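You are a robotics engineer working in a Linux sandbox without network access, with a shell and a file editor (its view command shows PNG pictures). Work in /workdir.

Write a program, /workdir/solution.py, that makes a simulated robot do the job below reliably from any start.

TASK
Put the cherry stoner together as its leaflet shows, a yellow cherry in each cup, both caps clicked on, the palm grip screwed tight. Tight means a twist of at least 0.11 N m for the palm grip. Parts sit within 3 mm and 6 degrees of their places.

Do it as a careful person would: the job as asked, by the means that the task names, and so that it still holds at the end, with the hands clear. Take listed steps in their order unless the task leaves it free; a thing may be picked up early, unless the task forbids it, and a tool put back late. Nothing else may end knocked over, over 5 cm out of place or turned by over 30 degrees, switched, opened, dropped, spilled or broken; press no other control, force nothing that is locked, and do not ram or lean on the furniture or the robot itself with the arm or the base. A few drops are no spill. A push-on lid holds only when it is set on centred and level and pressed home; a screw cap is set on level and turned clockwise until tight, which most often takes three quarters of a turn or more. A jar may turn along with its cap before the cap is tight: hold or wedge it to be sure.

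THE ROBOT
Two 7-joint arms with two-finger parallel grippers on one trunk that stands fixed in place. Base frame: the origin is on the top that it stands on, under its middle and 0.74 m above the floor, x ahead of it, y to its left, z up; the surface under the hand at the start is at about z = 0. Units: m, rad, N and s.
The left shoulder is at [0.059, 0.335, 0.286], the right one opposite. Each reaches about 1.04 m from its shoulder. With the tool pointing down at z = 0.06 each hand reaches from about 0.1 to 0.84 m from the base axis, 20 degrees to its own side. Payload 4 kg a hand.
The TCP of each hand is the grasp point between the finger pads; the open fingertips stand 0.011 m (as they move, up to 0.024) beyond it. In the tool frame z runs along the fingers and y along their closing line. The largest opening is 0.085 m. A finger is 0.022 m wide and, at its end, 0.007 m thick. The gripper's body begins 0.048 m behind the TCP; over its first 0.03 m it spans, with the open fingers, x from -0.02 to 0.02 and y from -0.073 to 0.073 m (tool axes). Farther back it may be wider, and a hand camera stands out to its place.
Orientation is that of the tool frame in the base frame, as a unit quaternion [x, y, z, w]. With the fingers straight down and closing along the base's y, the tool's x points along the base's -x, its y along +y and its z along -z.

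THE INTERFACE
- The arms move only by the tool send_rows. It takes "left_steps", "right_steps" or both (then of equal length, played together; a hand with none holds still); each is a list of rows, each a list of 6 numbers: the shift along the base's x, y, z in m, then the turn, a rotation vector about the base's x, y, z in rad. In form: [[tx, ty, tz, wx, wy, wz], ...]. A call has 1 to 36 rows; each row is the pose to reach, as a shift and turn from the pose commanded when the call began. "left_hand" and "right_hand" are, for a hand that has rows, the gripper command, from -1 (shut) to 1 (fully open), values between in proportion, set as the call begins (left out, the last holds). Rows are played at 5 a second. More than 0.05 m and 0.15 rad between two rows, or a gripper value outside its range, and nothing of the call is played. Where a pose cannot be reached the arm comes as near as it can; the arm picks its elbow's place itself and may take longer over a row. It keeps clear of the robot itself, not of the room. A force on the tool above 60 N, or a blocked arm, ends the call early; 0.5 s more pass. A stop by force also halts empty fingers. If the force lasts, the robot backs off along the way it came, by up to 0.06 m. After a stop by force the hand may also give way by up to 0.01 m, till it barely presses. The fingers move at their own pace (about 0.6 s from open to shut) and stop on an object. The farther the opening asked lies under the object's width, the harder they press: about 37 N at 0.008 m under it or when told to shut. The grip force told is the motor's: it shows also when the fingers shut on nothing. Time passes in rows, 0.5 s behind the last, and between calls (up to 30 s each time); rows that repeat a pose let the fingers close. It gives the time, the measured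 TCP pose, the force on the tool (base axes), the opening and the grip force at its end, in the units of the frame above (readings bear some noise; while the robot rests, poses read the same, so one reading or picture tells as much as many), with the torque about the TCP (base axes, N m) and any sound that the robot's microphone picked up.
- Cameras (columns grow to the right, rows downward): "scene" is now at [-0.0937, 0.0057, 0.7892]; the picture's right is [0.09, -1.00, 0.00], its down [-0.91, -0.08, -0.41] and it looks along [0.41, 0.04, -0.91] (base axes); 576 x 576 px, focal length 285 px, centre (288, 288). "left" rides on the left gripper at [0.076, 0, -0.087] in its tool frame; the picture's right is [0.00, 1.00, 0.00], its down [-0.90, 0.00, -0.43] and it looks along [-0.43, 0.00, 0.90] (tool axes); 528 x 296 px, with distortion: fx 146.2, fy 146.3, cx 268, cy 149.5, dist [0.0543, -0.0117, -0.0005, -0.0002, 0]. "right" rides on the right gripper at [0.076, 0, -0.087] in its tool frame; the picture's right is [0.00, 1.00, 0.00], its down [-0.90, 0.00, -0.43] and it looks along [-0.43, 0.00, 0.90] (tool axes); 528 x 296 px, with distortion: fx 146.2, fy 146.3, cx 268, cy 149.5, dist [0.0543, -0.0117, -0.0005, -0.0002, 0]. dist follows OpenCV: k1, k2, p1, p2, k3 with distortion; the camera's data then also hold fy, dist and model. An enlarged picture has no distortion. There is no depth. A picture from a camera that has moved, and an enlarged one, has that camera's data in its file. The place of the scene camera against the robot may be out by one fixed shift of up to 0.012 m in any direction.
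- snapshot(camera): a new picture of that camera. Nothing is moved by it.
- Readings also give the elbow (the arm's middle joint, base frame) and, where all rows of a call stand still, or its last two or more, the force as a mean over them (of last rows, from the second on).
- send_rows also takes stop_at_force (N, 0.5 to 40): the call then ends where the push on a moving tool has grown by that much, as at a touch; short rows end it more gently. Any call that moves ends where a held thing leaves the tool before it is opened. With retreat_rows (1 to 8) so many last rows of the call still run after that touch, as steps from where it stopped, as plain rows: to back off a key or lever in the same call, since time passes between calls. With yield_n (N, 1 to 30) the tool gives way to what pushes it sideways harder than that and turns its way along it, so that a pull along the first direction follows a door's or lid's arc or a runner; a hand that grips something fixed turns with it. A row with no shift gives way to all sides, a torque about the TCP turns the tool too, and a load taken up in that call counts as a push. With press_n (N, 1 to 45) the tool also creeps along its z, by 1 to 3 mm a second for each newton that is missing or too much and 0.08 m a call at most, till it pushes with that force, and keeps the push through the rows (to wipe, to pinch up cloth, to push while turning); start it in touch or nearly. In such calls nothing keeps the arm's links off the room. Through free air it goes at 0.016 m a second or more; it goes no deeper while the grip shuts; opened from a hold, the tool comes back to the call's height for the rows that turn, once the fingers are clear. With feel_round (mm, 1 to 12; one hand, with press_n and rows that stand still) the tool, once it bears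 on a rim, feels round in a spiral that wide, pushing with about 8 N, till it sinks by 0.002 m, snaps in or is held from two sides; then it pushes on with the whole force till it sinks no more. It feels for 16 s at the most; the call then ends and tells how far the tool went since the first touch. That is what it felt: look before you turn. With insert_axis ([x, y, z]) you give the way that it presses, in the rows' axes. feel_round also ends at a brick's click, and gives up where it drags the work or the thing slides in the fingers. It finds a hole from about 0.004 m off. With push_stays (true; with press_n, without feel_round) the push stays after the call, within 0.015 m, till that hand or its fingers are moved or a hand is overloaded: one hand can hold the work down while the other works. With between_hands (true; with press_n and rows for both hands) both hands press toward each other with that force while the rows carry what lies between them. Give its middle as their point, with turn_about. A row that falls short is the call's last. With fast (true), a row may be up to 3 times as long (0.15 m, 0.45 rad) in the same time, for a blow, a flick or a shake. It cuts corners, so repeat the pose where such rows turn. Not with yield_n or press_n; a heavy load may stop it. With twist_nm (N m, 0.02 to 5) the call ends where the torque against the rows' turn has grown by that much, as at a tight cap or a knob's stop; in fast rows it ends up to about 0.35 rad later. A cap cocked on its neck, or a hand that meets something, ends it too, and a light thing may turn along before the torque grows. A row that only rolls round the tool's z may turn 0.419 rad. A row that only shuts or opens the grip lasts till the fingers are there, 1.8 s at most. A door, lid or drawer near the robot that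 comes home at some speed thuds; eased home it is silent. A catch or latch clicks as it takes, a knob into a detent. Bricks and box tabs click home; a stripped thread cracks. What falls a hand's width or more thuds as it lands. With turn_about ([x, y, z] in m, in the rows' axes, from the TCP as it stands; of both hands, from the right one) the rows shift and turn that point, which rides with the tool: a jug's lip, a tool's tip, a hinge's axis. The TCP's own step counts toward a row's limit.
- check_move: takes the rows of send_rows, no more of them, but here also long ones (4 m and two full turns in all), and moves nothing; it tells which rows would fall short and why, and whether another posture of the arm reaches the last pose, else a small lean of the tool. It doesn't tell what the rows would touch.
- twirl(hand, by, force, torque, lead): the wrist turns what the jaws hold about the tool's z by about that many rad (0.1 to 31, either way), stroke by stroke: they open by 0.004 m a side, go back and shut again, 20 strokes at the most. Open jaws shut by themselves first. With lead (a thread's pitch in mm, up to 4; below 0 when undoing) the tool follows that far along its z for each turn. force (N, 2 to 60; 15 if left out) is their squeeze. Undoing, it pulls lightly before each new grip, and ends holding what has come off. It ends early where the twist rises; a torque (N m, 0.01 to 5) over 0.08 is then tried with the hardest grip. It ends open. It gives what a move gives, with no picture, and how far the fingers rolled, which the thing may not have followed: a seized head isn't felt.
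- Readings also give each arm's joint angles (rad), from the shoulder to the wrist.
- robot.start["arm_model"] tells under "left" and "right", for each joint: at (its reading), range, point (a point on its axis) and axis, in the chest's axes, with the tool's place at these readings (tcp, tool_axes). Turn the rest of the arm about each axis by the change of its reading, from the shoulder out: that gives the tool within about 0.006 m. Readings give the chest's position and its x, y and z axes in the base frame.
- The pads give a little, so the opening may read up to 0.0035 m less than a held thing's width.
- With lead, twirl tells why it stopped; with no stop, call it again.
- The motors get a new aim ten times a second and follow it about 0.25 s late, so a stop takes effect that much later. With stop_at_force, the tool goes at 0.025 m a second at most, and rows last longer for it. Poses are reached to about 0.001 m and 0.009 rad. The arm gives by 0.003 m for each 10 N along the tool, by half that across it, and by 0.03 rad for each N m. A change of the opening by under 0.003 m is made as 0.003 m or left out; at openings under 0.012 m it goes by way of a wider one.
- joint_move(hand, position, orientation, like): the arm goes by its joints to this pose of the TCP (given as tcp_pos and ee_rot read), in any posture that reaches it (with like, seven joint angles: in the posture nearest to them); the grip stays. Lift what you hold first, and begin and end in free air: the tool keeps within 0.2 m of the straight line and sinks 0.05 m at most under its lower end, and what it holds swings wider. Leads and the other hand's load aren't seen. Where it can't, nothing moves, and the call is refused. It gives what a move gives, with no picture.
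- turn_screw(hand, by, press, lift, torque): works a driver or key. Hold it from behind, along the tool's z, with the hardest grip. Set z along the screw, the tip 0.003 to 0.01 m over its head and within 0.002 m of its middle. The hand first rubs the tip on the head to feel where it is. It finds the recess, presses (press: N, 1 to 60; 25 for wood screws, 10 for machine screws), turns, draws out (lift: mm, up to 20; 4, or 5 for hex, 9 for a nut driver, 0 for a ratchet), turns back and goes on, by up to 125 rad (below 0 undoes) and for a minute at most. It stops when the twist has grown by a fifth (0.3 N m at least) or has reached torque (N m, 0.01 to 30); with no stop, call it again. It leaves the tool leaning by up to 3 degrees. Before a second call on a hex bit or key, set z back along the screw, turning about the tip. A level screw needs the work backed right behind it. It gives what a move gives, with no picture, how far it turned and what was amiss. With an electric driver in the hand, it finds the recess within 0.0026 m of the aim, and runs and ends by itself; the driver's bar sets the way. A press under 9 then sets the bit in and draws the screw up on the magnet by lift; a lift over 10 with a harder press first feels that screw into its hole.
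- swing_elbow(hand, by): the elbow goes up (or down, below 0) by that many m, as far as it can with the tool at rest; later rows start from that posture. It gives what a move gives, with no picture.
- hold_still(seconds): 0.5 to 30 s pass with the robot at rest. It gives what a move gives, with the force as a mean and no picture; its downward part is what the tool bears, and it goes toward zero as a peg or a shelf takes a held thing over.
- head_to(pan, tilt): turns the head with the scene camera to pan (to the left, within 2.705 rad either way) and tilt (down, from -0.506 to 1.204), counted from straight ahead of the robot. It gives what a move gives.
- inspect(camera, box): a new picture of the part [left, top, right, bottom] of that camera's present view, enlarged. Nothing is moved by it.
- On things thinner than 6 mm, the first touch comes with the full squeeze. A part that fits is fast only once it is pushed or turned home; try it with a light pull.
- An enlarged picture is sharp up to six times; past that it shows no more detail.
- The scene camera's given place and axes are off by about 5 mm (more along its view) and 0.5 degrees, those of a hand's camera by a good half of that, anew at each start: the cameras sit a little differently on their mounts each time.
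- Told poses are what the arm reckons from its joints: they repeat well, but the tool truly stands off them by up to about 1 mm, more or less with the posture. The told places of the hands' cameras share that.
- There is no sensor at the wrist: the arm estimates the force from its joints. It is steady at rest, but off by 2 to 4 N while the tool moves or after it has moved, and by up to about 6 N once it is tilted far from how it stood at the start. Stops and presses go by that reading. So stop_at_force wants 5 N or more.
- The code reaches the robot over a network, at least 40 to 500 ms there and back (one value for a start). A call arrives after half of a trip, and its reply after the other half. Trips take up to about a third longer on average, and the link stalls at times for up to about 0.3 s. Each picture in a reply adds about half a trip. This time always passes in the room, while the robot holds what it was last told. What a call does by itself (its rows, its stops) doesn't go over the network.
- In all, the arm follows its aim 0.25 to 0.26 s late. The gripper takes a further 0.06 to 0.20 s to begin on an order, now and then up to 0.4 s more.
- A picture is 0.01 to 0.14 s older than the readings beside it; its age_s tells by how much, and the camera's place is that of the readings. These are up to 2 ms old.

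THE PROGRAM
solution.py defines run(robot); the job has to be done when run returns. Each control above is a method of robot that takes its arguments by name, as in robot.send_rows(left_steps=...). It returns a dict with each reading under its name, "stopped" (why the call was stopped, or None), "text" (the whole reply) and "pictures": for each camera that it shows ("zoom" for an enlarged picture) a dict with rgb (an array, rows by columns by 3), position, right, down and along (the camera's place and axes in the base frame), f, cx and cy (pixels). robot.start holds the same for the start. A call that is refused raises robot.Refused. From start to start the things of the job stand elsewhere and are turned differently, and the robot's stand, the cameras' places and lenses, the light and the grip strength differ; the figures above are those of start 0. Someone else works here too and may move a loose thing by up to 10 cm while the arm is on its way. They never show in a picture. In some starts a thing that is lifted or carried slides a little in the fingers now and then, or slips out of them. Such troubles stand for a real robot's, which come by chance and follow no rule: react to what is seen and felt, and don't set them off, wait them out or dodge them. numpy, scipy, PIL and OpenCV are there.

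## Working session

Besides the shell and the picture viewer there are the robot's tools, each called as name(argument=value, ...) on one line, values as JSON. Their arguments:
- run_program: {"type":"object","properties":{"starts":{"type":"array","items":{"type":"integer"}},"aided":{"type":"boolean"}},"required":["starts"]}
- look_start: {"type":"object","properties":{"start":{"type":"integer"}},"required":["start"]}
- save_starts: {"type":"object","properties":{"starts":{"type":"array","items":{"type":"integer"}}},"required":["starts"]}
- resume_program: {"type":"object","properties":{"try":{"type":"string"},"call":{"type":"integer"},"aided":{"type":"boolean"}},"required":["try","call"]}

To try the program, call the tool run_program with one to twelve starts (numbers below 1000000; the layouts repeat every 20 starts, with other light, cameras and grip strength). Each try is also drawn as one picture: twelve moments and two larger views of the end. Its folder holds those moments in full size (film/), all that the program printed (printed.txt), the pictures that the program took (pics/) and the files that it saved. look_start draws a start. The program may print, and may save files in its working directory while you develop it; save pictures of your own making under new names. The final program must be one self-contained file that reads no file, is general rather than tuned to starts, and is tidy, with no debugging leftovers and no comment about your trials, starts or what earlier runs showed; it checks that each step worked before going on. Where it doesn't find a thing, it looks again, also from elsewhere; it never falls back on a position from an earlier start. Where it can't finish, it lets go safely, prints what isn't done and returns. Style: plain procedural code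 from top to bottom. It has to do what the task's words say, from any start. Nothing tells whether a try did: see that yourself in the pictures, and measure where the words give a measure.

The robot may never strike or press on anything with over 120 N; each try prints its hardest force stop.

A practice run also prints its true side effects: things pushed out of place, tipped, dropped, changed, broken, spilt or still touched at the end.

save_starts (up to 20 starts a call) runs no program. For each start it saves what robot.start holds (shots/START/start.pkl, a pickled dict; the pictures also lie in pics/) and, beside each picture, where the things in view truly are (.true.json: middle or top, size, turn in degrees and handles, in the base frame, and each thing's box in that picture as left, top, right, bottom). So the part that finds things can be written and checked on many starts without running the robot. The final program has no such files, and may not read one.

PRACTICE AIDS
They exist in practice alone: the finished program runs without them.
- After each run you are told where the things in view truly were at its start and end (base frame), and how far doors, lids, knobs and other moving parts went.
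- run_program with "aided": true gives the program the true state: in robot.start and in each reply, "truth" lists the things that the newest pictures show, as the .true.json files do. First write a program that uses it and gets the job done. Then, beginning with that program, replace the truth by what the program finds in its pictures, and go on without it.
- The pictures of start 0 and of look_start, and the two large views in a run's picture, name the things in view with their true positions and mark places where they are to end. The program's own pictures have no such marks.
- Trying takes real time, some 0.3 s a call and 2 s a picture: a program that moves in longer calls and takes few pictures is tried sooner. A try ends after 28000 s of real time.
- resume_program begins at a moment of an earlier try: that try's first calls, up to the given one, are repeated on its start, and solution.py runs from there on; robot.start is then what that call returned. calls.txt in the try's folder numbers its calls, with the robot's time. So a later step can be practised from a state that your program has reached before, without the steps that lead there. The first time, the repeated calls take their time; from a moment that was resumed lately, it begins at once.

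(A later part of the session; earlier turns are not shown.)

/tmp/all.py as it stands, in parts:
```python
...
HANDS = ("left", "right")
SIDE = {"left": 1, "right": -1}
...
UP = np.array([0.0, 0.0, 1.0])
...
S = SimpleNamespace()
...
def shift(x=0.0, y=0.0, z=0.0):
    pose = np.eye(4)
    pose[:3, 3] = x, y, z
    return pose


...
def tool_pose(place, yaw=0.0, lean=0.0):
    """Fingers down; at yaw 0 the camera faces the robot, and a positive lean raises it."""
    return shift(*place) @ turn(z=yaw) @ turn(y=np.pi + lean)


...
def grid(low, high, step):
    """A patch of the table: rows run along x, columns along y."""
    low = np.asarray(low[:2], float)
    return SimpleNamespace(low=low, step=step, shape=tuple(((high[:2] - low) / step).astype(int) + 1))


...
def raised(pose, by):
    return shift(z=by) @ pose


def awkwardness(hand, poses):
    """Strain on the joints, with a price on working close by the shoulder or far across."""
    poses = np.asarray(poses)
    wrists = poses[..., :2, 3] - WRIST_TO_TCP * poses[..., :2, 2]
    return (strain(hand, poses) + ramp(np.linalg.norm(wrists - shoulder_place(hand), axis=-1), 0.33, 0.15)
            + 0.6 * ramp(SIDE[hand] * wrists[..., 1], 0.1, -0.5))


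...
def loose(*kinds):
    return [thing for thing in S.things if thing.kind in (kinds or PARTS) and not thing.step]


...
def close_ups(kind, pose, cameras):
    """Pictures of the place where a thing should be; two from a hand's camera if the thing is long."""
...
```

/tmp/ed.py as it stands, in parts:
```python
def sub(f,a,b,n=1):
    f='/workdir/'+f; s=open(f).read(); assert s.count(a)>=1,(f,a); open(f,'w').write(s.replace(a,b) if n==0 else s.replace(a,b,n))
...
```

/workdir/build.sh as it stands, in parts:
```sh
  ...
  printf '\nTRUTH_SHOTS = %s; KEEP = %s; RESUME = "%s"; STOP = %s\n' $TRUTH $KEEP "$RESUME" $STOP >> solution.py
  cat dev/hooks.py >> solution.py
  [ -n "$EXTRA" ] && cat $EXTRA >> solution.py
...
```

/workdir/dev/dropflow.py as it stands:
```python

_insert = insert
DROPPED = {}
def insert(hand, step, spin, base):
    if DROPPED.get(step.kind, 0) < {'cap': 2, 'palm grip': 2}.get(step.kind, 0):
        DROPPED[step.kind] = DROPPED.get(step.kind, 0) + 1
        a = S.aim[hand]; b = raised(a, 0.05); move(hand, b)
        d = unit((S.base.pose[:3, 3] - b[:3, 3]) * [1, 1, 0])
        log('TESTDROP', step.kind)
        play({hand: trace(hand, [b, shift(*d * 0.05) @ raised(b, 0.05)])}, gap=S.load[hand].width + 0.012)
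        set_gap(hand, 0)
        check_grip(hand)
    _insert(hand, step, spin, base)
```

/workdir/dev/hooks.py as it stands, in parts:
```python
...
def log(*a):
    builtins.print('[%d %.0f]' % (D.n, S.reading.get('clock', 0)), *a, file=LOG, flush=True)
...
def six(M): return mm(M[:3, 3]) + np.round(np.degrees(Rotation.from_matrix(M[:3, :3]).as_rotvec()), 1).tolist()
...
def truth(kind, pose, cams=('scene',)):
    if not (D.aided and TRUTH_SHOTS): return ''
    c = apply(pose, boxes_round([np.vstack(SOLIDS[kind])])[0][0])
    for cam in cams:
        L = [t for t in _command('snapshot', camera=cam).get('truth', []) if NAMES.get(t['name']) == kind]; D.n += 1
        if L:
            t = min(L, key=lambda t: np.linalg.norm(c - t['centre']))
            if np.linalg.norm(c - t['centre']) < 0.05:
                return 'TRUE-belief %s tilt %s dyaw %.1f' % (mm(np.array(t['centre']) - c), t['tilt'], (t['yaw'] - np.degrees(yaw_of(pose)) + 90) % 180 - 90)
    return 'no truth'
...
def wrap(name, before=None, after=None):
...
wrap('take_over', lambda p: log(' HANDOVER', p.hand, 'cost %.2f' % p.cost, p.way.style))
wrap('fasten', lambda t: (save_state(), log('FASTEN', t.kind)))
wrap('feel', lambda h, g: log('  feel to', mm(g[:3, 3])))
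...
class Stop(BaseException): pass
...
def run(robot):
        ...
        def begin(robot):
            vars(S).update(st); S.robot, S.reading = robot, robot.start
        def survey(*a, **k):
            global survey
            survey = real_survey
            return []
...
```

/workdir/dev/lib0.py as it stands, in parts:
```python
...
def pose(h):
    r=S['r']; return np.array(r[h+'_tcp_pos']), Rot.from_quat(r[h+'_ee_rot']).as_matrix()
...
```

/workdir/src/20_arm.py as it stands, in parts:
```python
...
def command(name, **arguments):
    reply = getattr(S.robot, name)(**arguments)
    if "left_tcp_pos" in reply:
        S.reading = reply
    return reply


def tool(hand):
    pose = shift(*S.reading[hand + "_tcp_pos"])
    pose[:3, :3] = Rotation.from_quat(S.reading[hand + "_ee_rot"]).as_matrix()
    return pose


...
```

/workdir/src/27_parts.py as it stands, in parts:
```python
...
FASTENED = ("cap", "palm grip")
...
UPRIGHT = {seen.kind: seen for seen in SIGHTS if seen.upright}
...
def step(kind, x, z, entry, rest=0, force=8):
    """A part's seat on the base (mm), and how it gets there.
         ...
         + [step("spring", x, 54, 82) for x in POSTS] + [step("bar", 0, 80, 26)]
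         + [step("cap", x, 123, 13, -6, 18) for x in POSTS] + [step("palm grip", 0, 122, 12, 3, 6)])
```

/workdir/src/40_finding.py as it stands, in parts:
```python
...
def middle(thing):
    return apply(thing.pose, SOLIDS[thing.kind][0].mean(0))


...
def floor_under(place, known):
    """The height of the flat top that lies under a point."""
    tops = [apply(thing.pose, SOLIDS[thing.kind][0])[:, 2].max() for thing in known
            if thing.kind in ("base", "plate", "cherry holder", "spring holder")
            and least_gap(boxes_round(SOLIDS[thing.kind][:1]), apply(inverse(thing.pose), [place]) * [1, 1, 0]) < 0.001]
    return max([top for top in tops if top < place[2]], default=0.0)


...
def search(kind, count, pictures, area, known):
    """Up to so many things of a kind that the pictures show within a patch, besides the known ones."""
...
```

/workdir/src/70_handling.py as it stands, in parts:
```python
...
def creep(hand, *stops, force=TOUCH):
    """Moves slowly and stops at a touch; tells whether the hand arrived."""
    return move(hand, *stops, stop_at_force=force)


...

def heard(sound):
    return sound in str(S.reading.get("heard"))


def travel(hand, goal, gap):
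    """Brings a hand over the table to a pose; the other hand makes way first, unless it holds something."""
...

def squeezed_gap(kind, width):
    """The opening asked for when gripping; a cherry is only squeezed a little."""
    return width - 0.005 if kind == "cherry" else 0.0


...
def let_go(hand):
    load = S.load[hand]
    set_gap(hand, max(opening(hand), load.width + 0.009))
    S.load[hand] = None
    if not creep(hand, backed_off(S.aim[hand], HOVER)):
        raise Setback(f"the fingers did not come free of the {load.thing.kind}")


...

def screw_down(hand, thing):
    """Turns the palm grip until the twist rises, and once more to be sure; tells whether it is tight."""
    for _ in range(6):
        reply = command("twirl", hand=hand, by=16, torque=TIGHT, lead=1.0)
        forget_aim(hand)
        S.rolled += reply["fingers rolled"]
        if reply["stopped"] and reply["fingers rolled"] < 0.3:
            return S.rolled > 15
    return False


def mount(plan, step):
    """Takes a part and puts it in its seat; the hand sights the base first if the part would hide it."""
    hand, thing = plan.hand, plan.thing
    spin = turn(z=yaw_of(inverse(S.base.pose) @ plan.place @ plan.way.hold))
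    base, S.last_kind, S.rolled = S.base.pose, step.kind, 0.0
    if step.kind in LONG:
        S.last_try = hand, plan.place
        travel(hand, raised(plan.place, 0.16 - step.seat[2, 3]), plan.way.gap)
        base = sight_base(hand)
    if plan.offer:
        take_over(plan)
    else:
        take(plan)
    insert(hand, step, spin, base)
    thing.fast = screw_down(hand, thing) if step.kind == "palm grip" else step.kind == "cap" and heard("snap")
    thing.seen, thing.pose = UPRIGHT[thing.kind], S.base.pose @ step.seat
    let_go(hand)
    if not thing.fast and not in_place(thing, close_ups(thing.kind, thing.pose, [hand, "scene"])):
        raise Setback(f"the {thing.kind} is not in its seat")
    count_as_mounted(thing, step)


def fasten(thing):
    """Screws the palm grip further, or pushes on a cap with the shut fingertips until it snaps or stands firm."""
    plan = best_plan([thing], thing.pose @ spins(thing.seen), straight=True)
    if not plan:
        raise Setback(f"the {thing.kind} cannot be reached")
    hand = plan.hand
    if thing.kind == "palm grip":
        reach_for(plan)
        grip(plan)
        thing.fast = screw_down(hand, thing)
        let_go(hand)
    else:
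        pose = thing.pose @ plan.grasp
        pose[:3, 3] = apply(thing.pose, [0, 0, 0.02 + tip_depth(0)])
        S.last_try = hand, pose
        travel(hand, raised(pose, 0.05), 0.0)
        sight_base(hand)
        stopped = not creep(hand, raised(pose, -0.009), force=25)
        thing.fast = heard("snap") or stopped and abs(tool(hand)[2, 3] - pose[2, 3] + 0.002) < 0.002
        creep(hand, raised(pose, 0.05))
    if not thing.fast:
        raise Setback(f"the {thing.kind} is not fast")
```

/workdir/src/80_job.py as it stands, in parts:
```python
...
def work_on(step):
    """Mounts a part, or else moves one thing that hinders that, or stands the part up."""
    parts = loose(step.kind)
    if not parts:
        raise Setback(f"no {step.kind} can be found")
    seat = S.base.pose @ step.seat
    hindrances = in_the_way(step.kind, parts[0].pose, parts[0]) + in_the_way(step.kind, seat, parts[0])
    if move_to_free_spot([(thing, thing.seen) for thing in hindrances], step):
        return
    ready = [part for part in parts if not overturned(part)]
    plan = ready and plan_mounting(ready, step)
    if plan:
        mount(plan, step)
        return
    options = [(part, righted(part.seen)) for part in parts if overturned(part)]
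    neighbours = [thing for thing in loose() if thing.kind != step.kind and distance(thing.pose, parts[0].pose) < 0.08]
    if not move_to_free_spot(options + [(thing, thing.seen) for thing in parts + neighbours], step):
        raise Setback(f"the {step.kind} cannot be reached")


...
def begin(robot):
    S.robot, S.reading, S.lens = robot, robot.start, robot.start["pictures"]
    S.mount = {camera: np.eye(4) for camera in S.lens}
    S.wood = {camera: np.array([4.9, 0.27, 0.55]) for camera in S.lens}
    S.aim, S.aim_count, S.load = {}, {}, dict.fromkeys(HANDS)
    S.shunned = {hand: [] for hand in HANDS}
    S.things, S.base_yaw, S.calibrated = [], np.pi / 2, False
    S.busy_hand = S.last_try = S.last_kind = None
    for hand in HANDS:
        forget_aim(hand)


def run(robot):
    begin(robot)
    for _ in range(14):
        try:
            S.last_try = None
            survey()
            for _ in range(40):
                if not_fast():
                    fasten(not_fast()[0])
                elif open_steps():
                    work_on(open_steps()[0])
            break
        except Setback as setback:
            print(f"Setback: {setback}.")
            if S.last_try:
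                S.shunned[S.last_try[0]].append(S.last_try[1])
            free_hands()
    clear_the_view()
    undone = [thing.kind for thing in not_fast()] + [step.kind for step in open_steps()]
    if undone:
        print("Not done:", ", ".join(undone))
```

```bash
cd /workdir && cat > /tmp/e1.py <<'EOF'
exec(open('/tmp/ed.py').read())
sub('src/20_arm.py','''        S.reading = reply
    return reply
''','''        S.reading = reply
        S.sounds += str(reply.get("heard"))
    return reply
''')
sub('src/70_handling.py','''def heard(sound):
    return sound in str(S.reading.get("heard"))


''','')
sub('src/27_parts.py','step("cap", x, 123, 13, -6, 18)','step("cap", x, 123, 13, -10, 20)')
sub('src/40_finding.py','''("base", "plate", "cherry holder", "spring holder")''','''("base", "plate", "cherry holder", "spring holder", "bar holder")''')
sub('src/70_handling.py','''    base, S.last_kind, S.rolled = S.base.pose, step.kind, 0.0
''','''    base, S.rolled = S.base.pose, 0.0
''')
sub('src/70_handling.py','''    insert(hand, step, spin, base)
    thing.fast = screw_down(hand, thing) if step.kind == "palm grip" else step.kind == "cap" and heard("snap")
    thing.seen, thing.pose = UPRIGHT[thing.kind], S.base.pose @ step.seat
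    let_go(hand)
''','''    S.sounds = ""
    insert(hand, step, spin, base)
    tight = step.kind == "palm grip" and screw_down(hand)
    thing.seen, thing.pose = UPRIGHT[thing.kind], S.base.pose @ step.seat
    let_go(hand)
    thing.fast = tight or step.kind == "cap" and "snap" in S.sounds
''')
sub('src/70_handling.py','def screw_down(hand, thing):','def screw_down(hand):')
sub('src/70_handling.py','thing.fast = screw_down(hand, thing)','thing.fast = screw_down(hand)')
sub('src/70_handling.py','''        stopped = not creep(hand, raised(pose, -0.009), force=25)
        thing.fast = heard("snap") or stopped and abs(tool(hand)[2, 3] - pose[2, 3] + 0.002) < 0.002
        creep(hand, raised(pose, 0.05))
''','''        S.sounds = ""
        firm = not creep(hand, raised(pose, -0.012), force=25) and -0.004 < tool(hand)[2, 3] - pose[2, 3] < 0.002
        creep(hand, raised(pose, 0.05))
        thing.fast = firm or "snap" in S.sounds
''')
sub('src/70_handling.py','''def squeezed_gap(kind, width):''','''def examine(part):
    """Looks at a stubby part from close by and from all sides, to be sure of how it rests."""
    centre = middle(part)
    hand = min(HANDS, key=lambda hand: awkwardness(hand, tool_pose(centre, SIDE[hand] * 2.0)))
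    pictures = []
    for yaw in (-0.8, 0.7, 2.2, 3.7):
        with suppress(Setback):
            travel(hand, tool_pose(centre + 0.19 * UP, SIDE[hand] * yaw) @ shift(x=0.07), 0.085)
            pictures += close_ups(part.kind, part.pose, [hand])
    if len(pictures) > 1:
        others = [thing for thing in S.things if thing is not part]
        for found in search(part.kind, 1, pictures, grid(centre - 0.04, centre[:2] + 0.04, 0.002), others):
            part.seen, part.pose = found.seen, found.pose


def squeezed_gap(kind, width):''')
sub('src/80_job.py','''    parts = loose(step.kind)
    if not parts:
''','''    parts, S.last_kind = loose(step.kind), step.kind
    if not parts:
''')
sub('src/80_job.py','''            survey()
''','''            survey()
            if S.last_kind in FASTENED:
                for part in loose(S.last_kind):
                    examine(part)
''')
sub('src/80_job.py','''    S.things, S.base_yaw, S.calibrated = [], np.pi / 2, False
''','''    S.things, S.base_yaw, S.calibrated, S.sounds = [], np.pi / 2, False, ""
''')
sub('dev/hooks.py','''wrap('fasten',''','''wrap('examine', lambda t: log(' EXAMINE', t.kind, six(t.pose)), lambda o, t: log('   examined', six(t.pose), truth(t.kind, t.pose, HANDS + ('scene',))))
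wrap('fasten',''')
sub('dev/hooks.py','''vars(S).update(st); S.robot''','''S.sounds = ''; vars(S).update(st); S.robot''')
EOF
python3 /tmp/e1.py && ./build.sh dev TRUTH=1 STOP=9 EXTRA=dev/dropflow.py; cat dev/stat.py
```

```text
1820 solution.py
import re,sys,glob,collections,numpy as np
for f in sorted(glob.glob('/workdir/runs/'+sys.argv[1]+'*/log.txt')):
    out=[];cur=None
    for l in open(f):
        m=re.match(r'\[(\d+) (\d+)\] +(.*)',l)
        if not m: continue
        t=m.group(3)
        if t.startswith('WORK'): cur=[t[5:t.index('[')-1][:4],m.group(1),'']; out.append(cur)
        elif cur is None: continue
        elif t.startswith('plan'): cur[2]+='L' if ' left ' in t else 'R'
        elif 'SLID' in t: cur[2]+='~'
        elif t.startswith('PRINT'): cur[2]+='!'
        elif t.startswith('rows'):
            if 'held thing' in t: cur[2]+='X'
            elif 'stopped' in t: cur[2]+='s'
            if 'snap' in t: cur[2]+='*'
            if 'thud' in t: cur[2]+='T'
            if 'out of reach' in t: cur[2]+='o'
        elif t.startswith('twirl'): cur[2]+='w'
        elif t.startswith('joint_move'): cur[2]+='j'
    print(f.split('/')[-2],' '.join('%s%s:%s'%(a[:2],b if set(c)-set('LRw*') else '',c) for a,b,c in out))
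```

run_program(starts=[42,47,49,52,53,54], aided=true)

```text
start 42: the program ran to its end; ended at 1587 s after 1187 calls; force stops 0; side effects: none; picture: runs/022_start42/film.png
truly, at the start (base frame, m): stone tray middle [0.463, 0.221, 0.012], turned -93.0 degrees; cup plate middle [0.277, -0.003, 0.005], turned -90.0 degrees; yellow cherry middle [0.122, 0.093, 0.012], turned -136.0 degrees; yellow cherry middle [0.394, 0.353, 0.012], turned -117.0 degrees; yellow cherry middle [0.137, 0.268, 0.012], turned 23.0 degrees; yellow cherry middle [0.405, 0.306, 0.012], turned -92.0 degrees; yellow cherry middle [0.398, 0.263, 0.012], turned -104.0 degrees; yellow cherry middle [0.159, -0.095, 0.012], turned -54.0 degrees; return spring middle [0.243, -0.21, 0.028], turned -106.0 degrees; return spring middle [0.333, -0.359, 0.028], turned -39.0 degrees; punch bar middle [0.453, -0.066, 0.037], turned -90.0 degrees; post cap middle [0.505, 0.033, 0.01], turned -129.0 degrees; palm grip middle [0.322, -0.207, 0.017], turned 84.0 degrees; punch bar holder middle [0.453, -0.066, 0.023], turned -90.0 degrees; cherry stoner leaflet middle [0.647, -0.02, 0.133], turned -90.0 degrees; stoner base middle [0.358, -0.02, 0.068], turned -90.0 degrees
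truly, at the end (base frame, m): stone tray middle [0.358, -0.021, 0.029], turned -90.0 degrees; cup plate middle [0.358, -0.021, 0.049], turned -90.0 degrees; yellow cherry middle [0.358, -0.005, 0.063], turned 120.0 degrees; yellow cherry middle [0.358, -0.101, 0.063], turned -143.0 degrees; yellow cherry middle [0.358, 0.059, 0.063], turned 158.0 degrees; yellow cherry middle [0.358, -0.069, 0.063], turned 145.0 degrees; yellow cherry middle [0.358, -0.037, 0.063], turned 167.0 degrees; yellow cherry middle [0.358, 0.027, 0.063], turned 48.0 degrees; return spring middle [0.358, -0.137, 0.082], turned 75.0 degrees; return spring middle [0.358, 0.095, 0.082], turned 52.0 degrees; punch bar middle [0.358, -0.02, 0.107], turned -90.0 degrees; post cap middle [0.358, -0.136, 0.133], turned -83.0 degrees; post cap middle [0.358, 0.096, 0.133], turned 70.0 degrees; palm grip middle [0.287, 0.067, 0.017], turned 31.0 degrees; stoner base middle [0.358, -0.02, 0.068], turned -90.0 degrees; cherry holder middle [0.318, 0.24, 0.007], turned -90.0 degrees
Setback: the cap is not properly in the fingers.
Setback: the cap is not properly in the fingers.
Setback: the palm grip is not properly in the fingers.
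Setback: the palm grip cannot be reached.
Setback: the palm grip cannot be reached.
Setback: the palm grip cannot be reached.
Setback: the palm grip cannot be reached.
Setback: the palm grip cannot be reached.
Setback: the palm grip cannot be reached.

start 47: the program ran to its end; ended at 1380 s after 910 calls; force stops 0; side effects: none; picture: runs/022_start47/film.png
truly, at the start (base frame, m): stone tray middle [0.479, 0.259, 0.012], turned 90.0 degrees; cup plate middle [0.253, -0.02, 0.005], turned -90.0 degrees; yellow cherry middle [0.413, 0.204, 0.012], turned -179.0 degrees; yellow cherry middle [0.286, 0.055, 0.012], turned 4.0 degrees; yellow cherry middle [0.193, -0.054, 0.012], turned 171.0 degrees; yellow cherry middle [0.143, 0.09, 0.012], turned 125.0 degrees; yellow cherry middle [0.29, 0.35, 0.012], turned 160.0 degrees; yellow cherry middle [0.177, -0.009, 0.012], turned -131.0 degrees; return spring middle [0.174, -0.275, 0.028], turned -155.0 degrees; return spring middle [0.214, -0.336, 0.028], turned 169.0 degrees; punch bar middle [0.497, 0.011, 0.037], turned -94.0 degrees; post cap middle [0.501, -0.208, 0.01], turned 125.0 degrees; post cap middle [0.281, -0.264, 0.01], turned -104.0 degrees; palm grip middle [0.216, -0.197, 0.017], turned -33.0 degrees; spring holder middle [0.428, -0.27, 0.016], turned -90.0 degrees; cherry holder middle [0.318, 0.24, 0.007], turned -90.0 degrees
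truly, at the end (base frame, m): stone tray middle [0.358, -0.02, 0.029], turned 90.0 degrees; cup plate middle [0.357, -0.019, 0.049], turned -90.0 degrees; yellow cherry middle [0.357, -0.099, 0.063], turned -76.0 degrees; yellow cherry middle [0.357, -0.067, 0.063], turned -72.0 degrees; yellow cherry middle [0.357, -0.003, 0.063], turned -37.0 degrees; yellow cherry middle [0.357, 0.029, 0.063], turned 5.0 degrees; yellow cherry middle [0.357, 0.061, 0.063], turned -156.0 degrees; yellow cherry middle [0.357, -0.035, 0.063], turned -83.0 degrees; return spring middle [0.358, -0.136, 0.082], turned 160.0 degrees; return spring middle [0.357, 0.096, 0.082], turned 131.0 degrees; punch bar middle [0.357, -0.02, 0.107], turned -90.0 degrees; post cap middle [0.358, -0.136, 0.133], turned 85.0 degrees; post cap middle [0.358, 0.096, 0.133], turned -150.0 degrees; palm grip middle [0.357, -0.02, 0.139], turned -104.0 degrees; blue chive pot middle [0.438, -0.535, 0.057], turned -90.0 degrees; orange basil pot middle [0.388, -0.445, 0.046], turned -90.0 degrees
Setback: the cap is not properly in the fingers.
Setback: the cap is not properly in the fingers.
Setback: the palm grip is not properly in the fingers.
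Setback: the palm grip is not properly in the fingers.
Setback: the palm grip is not where it was.

start 49: the program ran to its end; ended at 1234 s after 764 calls; force stops 0; side effects: none; picture: runs/022_start49/film.png
truly, at the start (base frame, m): stone tray middle [0.488, 0.385, 0.012], turned -133.0 degrees; cup plate middle [0.17, -0.001, 0.005], turned 91.0 degrees; yellow cherry middle [0.277, 0.433, 0.012], turned 172.0 degrees; yellow cherry middle [0.05, 0.233, 0.012], turned 55.0 degrees; yellow cherry middle [0.332, 0.479, 0.012], turned -149.0 degrees; yellow cherry middle [0.147, 0.338, 0.012], turned -75.0 degrees; yellow cherry middle [0.251, 0.214, 0.012], turned -87.0 degrees; yellow cherry middle [0.168, 0.281, 0.012], turned 12.0 degrees; return spring middle [0.477, -0.149, 0.028], turned 171.0 degrees; return spring middle [0.43, -0.052, 0.028], turned 170.0 degrees; punch bar middle [0.456, 0.137, 0.037], turned -87.0 degrees; post cap middle [0.275, -0.111, 0.01], turned 85.0 degrees; post cap middle [0.256, -0.292, 0.01], turned 13.0 degrees; palm grip middle [0.157, -0.224, 0.017], turned 110.0 degrees; stoner base middle [0.358, 0.08, 0.068], turned -90.0 degrees; cherry stoner leaflet middle [0.623, 0.017, 0.133], turned -96.0 degrees
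truly, at the end (base frame, m): stone tray middle [0.356, 0.081, 0.029], turned -90.0 degrees; cup plate middle [0.357, 0.08, 0.049], turned 90.0 degrees; yellow cherry middle [0.357, 0.128, 0.063], turned 9.0 degrees; yellow cherry middle [0.357, 0.096, 0.063], turned -86.0 degrees; yellow cherry middle [0.357, 0.032, 0.063], turned -151.0 degrees; yellow cherry middle [0.357, 0.16, 0.063], turned -164.0 degrees; yellow cherry middle [0.357, 0.0, 0.063], turned 170.0 degrees; yellow cherry middle [0.357, 0.064, 0.062], turned 131.0 degrees; return spring middle [0.358, -0.037, 0.082], turned -9.0 degrees; return spring middle [0.358, 0.196, 0.082], turned -131.0 degrees; punch bar middle [0.357, 0.08, 0.107], turned -90.0 degrees; post cap middle [0.358, -0.036, 0.133], turned 127.0 degrees; post cap middle [0.357, 0.196, 0.133], turned -165.0 degrees; palm grip middle [0.357, 0.08, 0.139], turned 109.0 degrees; planter tank middle [0.433, -0.66, 0.034], turned -90.0 degrees; herb planter leaflet middle [0.647, -0.66, 0.133], turned -90.0 degrees
Setback: the cap is not properly in the fingers.
Setback: the cap is not properly in the fingers.
Setback: the palm grip is not properly in the fingers.
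Setback: the palm grip is not properly in the fingers.

start 52: the program ran to its end; ended at 1403 s after 878 calls; force stops 0; side effects: none; picture: runs/022_start52/film.png
truly, at the start (base frame, m): stone tray middle [0.456, 0.28, 0.012], turned -87.0 degrees; cup plate middle [0.271, -0.026, 0.005], turned -87.0 degrees; yellow cherry middle [0.196, 0.262, 0.012], turned 92.0 degrees; yellow cherry middle [0.193, 0.02, 0.012], turned -143.0 degrees; yellow cherry middle [0.531, 0.271, 0.012], turned 82.0 degrees; yellow cherry middle [0.264, -0.045, 0.022], turned -94.0 degrees; yellow cherry middle [0.386, 0.352, 0.012], turned -73.0 degrees; yellow cherry middle [0.215, 0.211, 0.012], turned -81.0 degrees; return spring middle [0.249, -0.184, 0.028], turned -12.0 degrees; return spring middle [0.326, -0.354, 0.028], turned 98.0 degrees; punch bar middle [0.467, -0.008, 0.037], turned -85.0 degrees; post cap middle [0.257, -0.282, 0.01], turned 22.0 degrees; post cap middle [0.404, -0.182, 0.01], turned 24.0 degrees; palm grip middle [0.126, -0.077, 0.017], turned 135.0 degrees; spring holder middle [0.428, -0.27, 0.016], turned -90.0 degrees; stoner base middle [0.358, -0.02, 0.068], turned -90.0 degrees
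truly, at the end (base frame, m): stone tray middle [0.358, -0.02, 0.029], turned -90.0 degrees; cup plate middle [0.359, -0.02, 0.049], turned -90.0 degrees; yellow cherry middle [0.359, -0.036, 0.063], turned 69.0 degrees; yellow cherry middle [0.359, -0.1, 0.063], turned 148.0 degrees; yellow cherry middle [0.359, -0.068, 0.063], turned 150.0 degrees; return spring middle [0.358, -0.137, 0.082], turned 171.0 degrees; punch bar middle [0.358, -0.02, 0.107], turned -90.0 degrees; post cap middle [0.358, -0.136, 0.133], turned -45.0 degrees; post cap middle [0.426, -0.274, 0.021], turned 82.0 degrees; palm grip middle [0.126, -0.077, 0.017], turned 135.0 degrees; spring holder middle [0.428, -0.27, 0.016], turned -90.0 degrees; orange basil pot middle [0.388, -0.445, 0.046], turned -90.0 degrees; blue chive pot middle [0.438, -0.535, 0.057], turned -90.0 degrees; yellow thyme pot middle [0.298, -0.53, 0.044], turned -90.0 degrees; cherry stoner leaflet middle [0.647, -0.02, 0.133], turned -90.0 degrees; punch bar holder middle [0.467, -0.008, 0.023], turned -85.0 degrees
Setback: the cap is not properly in the fingers.
Setback: the cap is not properly in the fingers.
Setback: the cap cannot be reached.
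Setback: the cap cannot be reached.
Setback: the cap cannot be reached.
Setback: the cap cannot be reached.
Setback: the cap cannot be reached.
Setback: the cap cannot be reached.
Setback: the cap cannot be reached.

start 53: the program ran to its end; ended at 1499 s after 1109 calls; force stops 0; side effects: none; picture: runs/022_start53/film.png
truly, at the start (base frame, m): stone tray middle [0.398, 0.317, 0.012], turned -89.0 degrees; cup plate middle [0.197, 0.043, 0.005], turned -89.0 degrees; yellow cherry middle [0.082, 0.077, 0.012], turned -154.0 degrees; yellow cherry middle [0.442, 0.169, 0.012], turned -70.0 degrees; yellow cherry middle [0.12, 0.223, 0.012], turned 38.0 degrees; yellow cherry middle [0.332, 0.316, 0.012], turned -73.0 degrees; yellow cherry middle [0.474, 0.285, 0.012], turned -171.0 degrees; yellow cherry middle [0.135, 0.104, 0.012], turned -98.0 degrees; return spring middle [0.276, -0.238, 0.028], turned -151.0 degrees; return spring middle [0.184, -0.117, 0.028], turned 76.0 degrees; punch bar middle [0.401, 0.003, 0.037], turned -90.0 degrees; post cap middle [0.348, 0.196, 0.01], turned 180.0 degrees; post cap middle [0.232, -0.313, 0.01], turned 148.0 degrees; palm grip middle [0.097, -0.204, 0.017], turned 155.0 degrees; cherry stoner leaflet middle [0.578, -0.006, 0.133], turned -89.0 degrees; cherry holder middle [0.268, 0.29, 0.007], turned -90.0 degrees
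truly, at the end (base frame, m): stone tray middle [0.307, 0.03, 0.029], turned -90.0 degrees; cup plate middle [0.307, 0.029, 0.049], turned -90.0 degrees; yellow cherry middle [0.307, 0.013, 0.063], turned -109.0 degrees; yellow cherry middle [0.307, -0.019, 0.063], turned 26.0 degrees; yellow cherry middle [0.307, 0.077, 0.063], turned -150.0 degrees; yellow cherry middle [0.307, 0.109, 0.063], turned -162.0 degrees; yellow cherry middle [0.307, -0.051, 0.063], turned -80.0 degrees; yellow cherry middle [0.307, 0.045, 0.063], turned 143.0 degrees; return spring middle [0.306, 0.146, 0.082], turned 29.0 degrees; return spring middle [0.307, -0.086, 0.082], turned 46.0 degrees; punch bar middle [0.307, 0.029, 0.107], turned -90.0 degrees; post cap middle [0.307, 0.146, 0.133], turned 56.0 degrees; post cap middle [0.308, -0.086, 0.133], turned -17.0 degrees; palm grip middle [0.388, -0.443, 0.017], turned 146.0 degrees; blue chive pot middle [0.387, -0.487, 0.057], turned -92.0 degrees; herb planter leaflet middle [0.604, -0.722, 0.133], turned -90.0 degrees
Setback: the cap is not properly in the fingers.
Setback: the cap is not properly in the fingers.
Setback: the palm grip is not properly in the fingers.
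Setback: the fingers did not come free of the palm grip.
Setback: the palm grip is not properly in the fingers.
Setback: no palm grip can be found.
Setback: no palm grip can be found.
Setback: no palm grip can be found.
Setback: no palm grip can be found.

start 54: the program ran to its end; ended at 1890 s after 1222 calls; force stops 0; side effects: none; picture: runs/022_start54/film.png
truly, at the start (base frame, m): stone tray middle [0.508, 0.287, 0.012], turned -35.0 degrees; cup plate middle [0.251, -0.058, 0.005], turned -87.0 degrees; yellow cherry middle [0.141, 0.026, 0.012], turned -63.0 degrees; yellow cherry middle [0.447, 0.163, 0.012], turned -138.0 degrees; yellow cherry middle [0.284, -0.021, 0.012], turned -94.0 degrees; yellow cherry middle [0.224, 0.202, 0.012], turned 137.0 degrees; yellow cherry middle [0.236, 0.349, 0.012], turned 49.0 degrees; yellow cherry middle [0.35, 0.389, 0.012], turned 176.0 degrees; return spring middle [0.265, -0.157, 0.038], turned 15.0 degrees; return spring middle [0.18, -0.186, 0.028], turned 112.0 degrees; punch bar middle [0.473, -0.02, 0.037], turned -90.0 degrees; post cap middle [0.523, -0.047, 0.01], turned -177.0 degrees; post cap middle [0.426, -0.074, 0.01], turned 97.0 degrees; palm grip middle [0.233, -0.269, 0.017], turned 179.0 degrees; stoner base middle [0.358, -0.02, 0.068], turned -90.0 degrees; punch bar holder middle [0.473, -0.02, 0.023], turned -90.0 degrees
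truly, at the end (base frame, m): stone tray middle [0.359, -0.02, 0.029], turned -90.0 degrees; cup plate middle [0.358, -0.02, 0.049], turned -90.0 degrees; yellow cherry middle [0.358, -0.036, 0.063], turned -49.0 degrees; yellow cherry middle [0.358, -0.1, 0.063], turned -123.0 degrees; yellow cherry middle [0.358, -0.068, 0.063], turned 161.0 degrees; yellow cherry middle [0.358, -0.004, 0.063], turned 31.0 degrees; yellow cherry middle [0.358, 0.06, 0.063], turned 33.0 degrees; yellow cherry middle [0.358, 0.028, 0.063], turned -125.0 degrees; return spring middle [0.358, -0.136, 0.082], turned -14.0 degrees; return spring middle [0.359, 0.096, 0.082], turned -70.0 degrees; punch bar middle [0.358, -0.02, 0.107], turned -90.0 degrees; post cap middle [0.358, -0.136, 0.133], turned -109.0 degrees; post cap middle [0.358, 0.096, 0.133], turned -164.0 degrees; palm grip middle [0.358, -0.02, 0.139], turned 71.0 degrees; blue chive pot middle [0.438, -0.535, 0.057], turned -90.0 degrees; yellow thyme pot middle [0.298, -0.53, 0.044], turned -90.0 degrees
Setback: the fingers met something on their way to the tray.
Setback: the cap is not properly in the fingers.
Setback: the cap is not properly in the fingers.
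Setback: the cap cannot be reached.
Setback: the cap cannot be reached.
Setback: the cap does not go into its seat.
Setback: the palm grip is not properly in the fingers.
Setback: the palm grip is not properly in the fingers.
```

```bash
cd /workdir && for s in 42 47 49 52 53 54; do echo "== $s"; awk '/TESTDROP/{c++} c>=1' runs/022_start$s/log.txt | grep "PRINT\|plan \|examined\|confirm cap\|confirm palm\|grip cap\|grip palm\|held thing\|thud" | sed 's/ turned \[.*//; s/TRUE-belief/T-b/; s/ gap [0-9.]* from/ from/; s/   */ /g; s/rows.*-> //; s/gap [0-9.]* F \[[^]]*\]//; s/Setback: //' | cut -c1-135 | awk '{k=$3 $4 $5 $6} {print}' | uniq | head -42 > /tmp/o$s.txt; done; paste -d'\n' /dev/null; cat /tmp/o47.txt; echo ===49; cat /tmp/o49.txt
```

```text
== 42
== 47
== 49
== 52
== 53
== 54
[351 464] PRINT the cap is not properly in the fingers.
[413 542] examined [483.1, -187.9, -0.0, -0.0, -0.0, 0.0] T-b [1.9, -0.1, 0.0] tilt 0 dyaw -81.0
[423 566] examined [281.7, -262.8, 0.0, 0.0, -0.0, -0.0] T-b [-0.7, -1.2, -0.0] tilt 0 dyaw 76.0
[423 566] plan cap right cost 0.10 (0, 0, 0) from [483.1, -187.9, -0.0] to [355.8, -136.6, 152.9]
[426 578] confirm cap match 0.75 moved [-0.0, -1.8, -0.3]
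[428 582] confirm cap match 0.81 moved [0.2, -0.7, -0.4]
[430 583] grip cap match 0.64 moved [-0.0, -1.6, -0.1]
[433 589] [453.3, -149.3, 200.5]  {'heard': 'thud'}
[434 590] PRINT the cap is not properly in the fingers.
[495 666] examined [473.5, -180.9, -0.0, -0.0, -0.0, 0.0] T-b [1.5, -0.1, 0.0] tilt 0 dyaw 86.0
[505 690] examined [281.6, -262.8, 0.0, 0.0, -0.0, -0.0] T-b [-0.6, -1.2, -0.0] tilt 0 dyaw 76.0
[505 690] plan cap right cost 0.10 (0, 0, 0) from [473.5, -180.9, -0.0] to [355.7, -136.4, 152.9]
[508 702] confirm cap match 0.58 moved [1.2, -0.2, -0.2]
[510 705] confirm cap match 0.81 moved [0.7, -0.1, -0.3]
[512 706] grip cap match 0.64 moved [0.9, -0.1, -0.1]
[527 725] plan cap left cost 0.47 (0, 0, 0) from [281.6, -262.8, 0.0] to [356.5, 95.6, 152.9]
[531 739] confirm cap match 0.58 moved [0.0, -0.4, -0.0]
[533 743] confirm cap match 0.60 moved [0.3, -0.1, -0.1]
[535 744] grip cap match 0.64 moved [0.4, 0.5, -0.0]
[568 774] plan palm grip left cost 0.42 (0, 0, 0) from [215.4, -195.7, -0.0] to [356.1, -20.4, 159.9]
[570 778] confirm palm grip match 0.87 moved [1.5, -0.8, -0.1]
[572 782] confirm palm grip match 0.75 moved [0.3, -0.1, 0.0]
[574 783] grip palm grip match 0.64 moved [-0.1, 0.2, 0.0]
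[577 789] [247.9, -157.0, 208.0]  {'heard': 'thud'}
[578 790] PRINT the palm grip is not properly in the fingers.
[672 892] examined [66.1, -21.0, 34.0, 0.0, -180.0, -0.0] T-b [-0.1, -2.0, -0.0] tilt 180 dyaw -62.0
[672 892] plan palm grip left cost 4.54 (0, -45, 3.141592653589793) from [66.1, -21.0, 34.0] to [444.0, 254.5, 26.4]
[675 905] confirm palm grip match 0.66 moved [3.3, 0.2, -1.1]
[677 909] confirm palm grip match 0.66 moved [1.9, -0.3, -1.2]
[679 911] grip palm grip match 0.62 moved [1.6, 0.2, -1.7]
[688 935] confirm palm grip match 0.75 moved [-0.7, 2.7, -0.1]
[688 935] plan palm grip left cost 1.09 (2, 12, 0) from [445.2, 262.2, 10.0] to [447.8, 263.3, 32.5]
[691 943] confirm palm grip match 0.85 moved [0.7, 0.8, -0.3]
[693 947] confirm palm grip match 0.89 moved [-0.2, -0.0, 0.2]
[695 948] grip palm grip match 0.85 moved [0.8, -0.2, 0.0]
[704 965] confirm palm grip match 0.73 moved [-1.6, -0.7, 1.0]
[704 965] plan palm grip left cost 0.12 (0, 0, 0) from [439.6, 254.7, 0.0] to [356.1, -20.6, 159.9]
[706 969] confirm palm grip match 0.83 moved [0.9, 0.4, -0.1]
[708 972] confirm palm grip match 0.77 moved [0.2, -0.0, -0.0]
[710 974] grip palm grip match 0.73 moved [0.4, 0.5, 0.0]
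[714 981] PRINT the palm grip is not properly in the fingers.
[773 1043] examined [346.6, 257.4, 47.0, 0.0, 180.0, 0.0] T-b [1.4, -0.4, 0.0] tilt 180 dyaw 34.0
===49
[336 521] [293.5, -66.1, 199.6]  {'heard': 'thud'}
[337 522] PRINT the cap is not properly in the fingers.
[394 592] examined [256.0, -293.0, -0.0, 0.0, -0.0, 0.0] T-b [0.0, 1.0, 0.0] tilt 0 dyaw 13.0
[404 613] examined [274.0, -112.8, -0.0, 0.0, -0.0, 0.0] T-b [0.0, 0.8, 0.0] tilt 0 dyaw 70.0
[404 613] plan cap left cost 0.35 (0, 0, 0) from [274.0, -112.8, -0.0] to [357.0, -39.1, 152.9]
[406 622] confirm cap match 0.63 moved [-0.4, 0.4, -0.1]
[408 626] confirm cap match 0.72 moved [-0.0, 0.1, -0.2]
[410 628] grip cap match 0.65 moved [-0.9, -0.4, -0.1]
[413 633] [293.1, -66.5, 200.0]  sw 1.08 {'heard': 'thud'}
[414 634] PRINT the cap is not properly in the fingers.
[471 708] examined [256.1, -293.1, -0.0, 0.0, 0.0, 0.0] T-b [-0.1, 1.1, 0.0] tilt 0 dyaw 13.0
[481 732] examined [281.1, -91.9, -0.0, -0.0, -0.0, 0.0] T-b [-0.1, 0.9, 0.0] tilt 0 dyaw -83.0
[481 732] plan cap right cost 0.22 (0, 0, 0) from [281.1, -91.9, -0.0] to [356.9, -39.1, 152.9]
[484 737] confirm cap match 0.71 moved [0.3, 0.2, -0.1]
[486 741] confirm cap match 0.67 moved [0.0, 0.2, -0.3]
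[488 742] grip cap match 0.59 moved [0.4, -0.4, -0.1]
[503 761] plan cap left cost 0.51 (0, 0, 0) from [256.1, -293.1, -0.0] to [356.4, 192.9, 152.9]
[507 776] confirm cap match 0.71 moved [-0.7, 0.0, -0.1]
[509 780] confirm cap match 0.73 moved [-0.0, 0.0, -0.2]
[511 781] grip cap match 0.59 moved [-0.5, -0.3, -0.1]
[562 829] plan palm grip left cost 0.35 (0, 0, 0) from [156.6, -224.8, -0.0] to [356.6, 76.9, 159.9]
[564 833] confirm palm grip match 0.84 moved [-0.3, -0.4, 0.0]
[566 837] confirm palm grip match 0.78 moved [-0.1, 0.0, 0.0]
[568 839] grip palm grip match 0.71 moved [0.4, -0.3, 0.0]
[571 845] [183.8, -183.4, 207.7]  {'heard': 'thud'}
[572 846] PRINT the palm grip is not properly in the fingers.
[632 918] examined [163.2, -56.4, 10.0, 44.1, 51.8, -72.0] T-b [0.4, 1.4, -0.7] tilt 63 dyaw -79.1
[632 918] plan palm grip left cost 1.48 (2, -24, 3.141592653589793) from [163.2, -56.4, 10.0] to [206.4, -56.4, 34.5]
[635 925] confirm palm grip match 0.89 moved [0.0, -0.4, -0.3]
[637 929] confirm palm grip match 0.89 moved [0.2, -0.3, -0.5]
[639 930] grip palm grip match 0.83 moved [-0.4, -1.1, -0.6]
[648 948] confirm palm grip match 0.72 moved [-0.8, -1.4, 0.4]
[648 948] plan palm grip left cost 0.19 (0, 0, 0) from [198.4, -64.3, 0.0] to [356.2, 77.2, 159.9]
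[651 954] confirm palm grip match 0.84 moved [1.0, 0.7, -0.0]
[653 957] confirm palm grip match 0.75 moved [-0.1, 0.1, -0.0]
[655 959] grip palm grip match 0.68 moved [-0.7, -0.6, 0.0]
[658 965] [236.6, -29.4, 207.6]  sw 0.89 {'heard': 'thud'}
[659 966] PRINT the palm grip is not properly in the fingers.
[717 1033] examined [198.1, -151.5, 10.0, 20.6, 60.7, -33.6] T-b [-0.1, 0.7, -0.7] tilt 65 dyaw 68.6
[717 1033] plan palm grip left cost 1.56 (2, -24, 3.141592653589793) from [198.1, -151.5, 10.0] to [206.4, -56.4, 34.5]
[720 1039] confirm palm grip match 0.89 moved [0.4, -0.5, -0.4]
[722 1043] confirm palm grip match 0.81 moved [-0.1, -0.1, -0.3]
```

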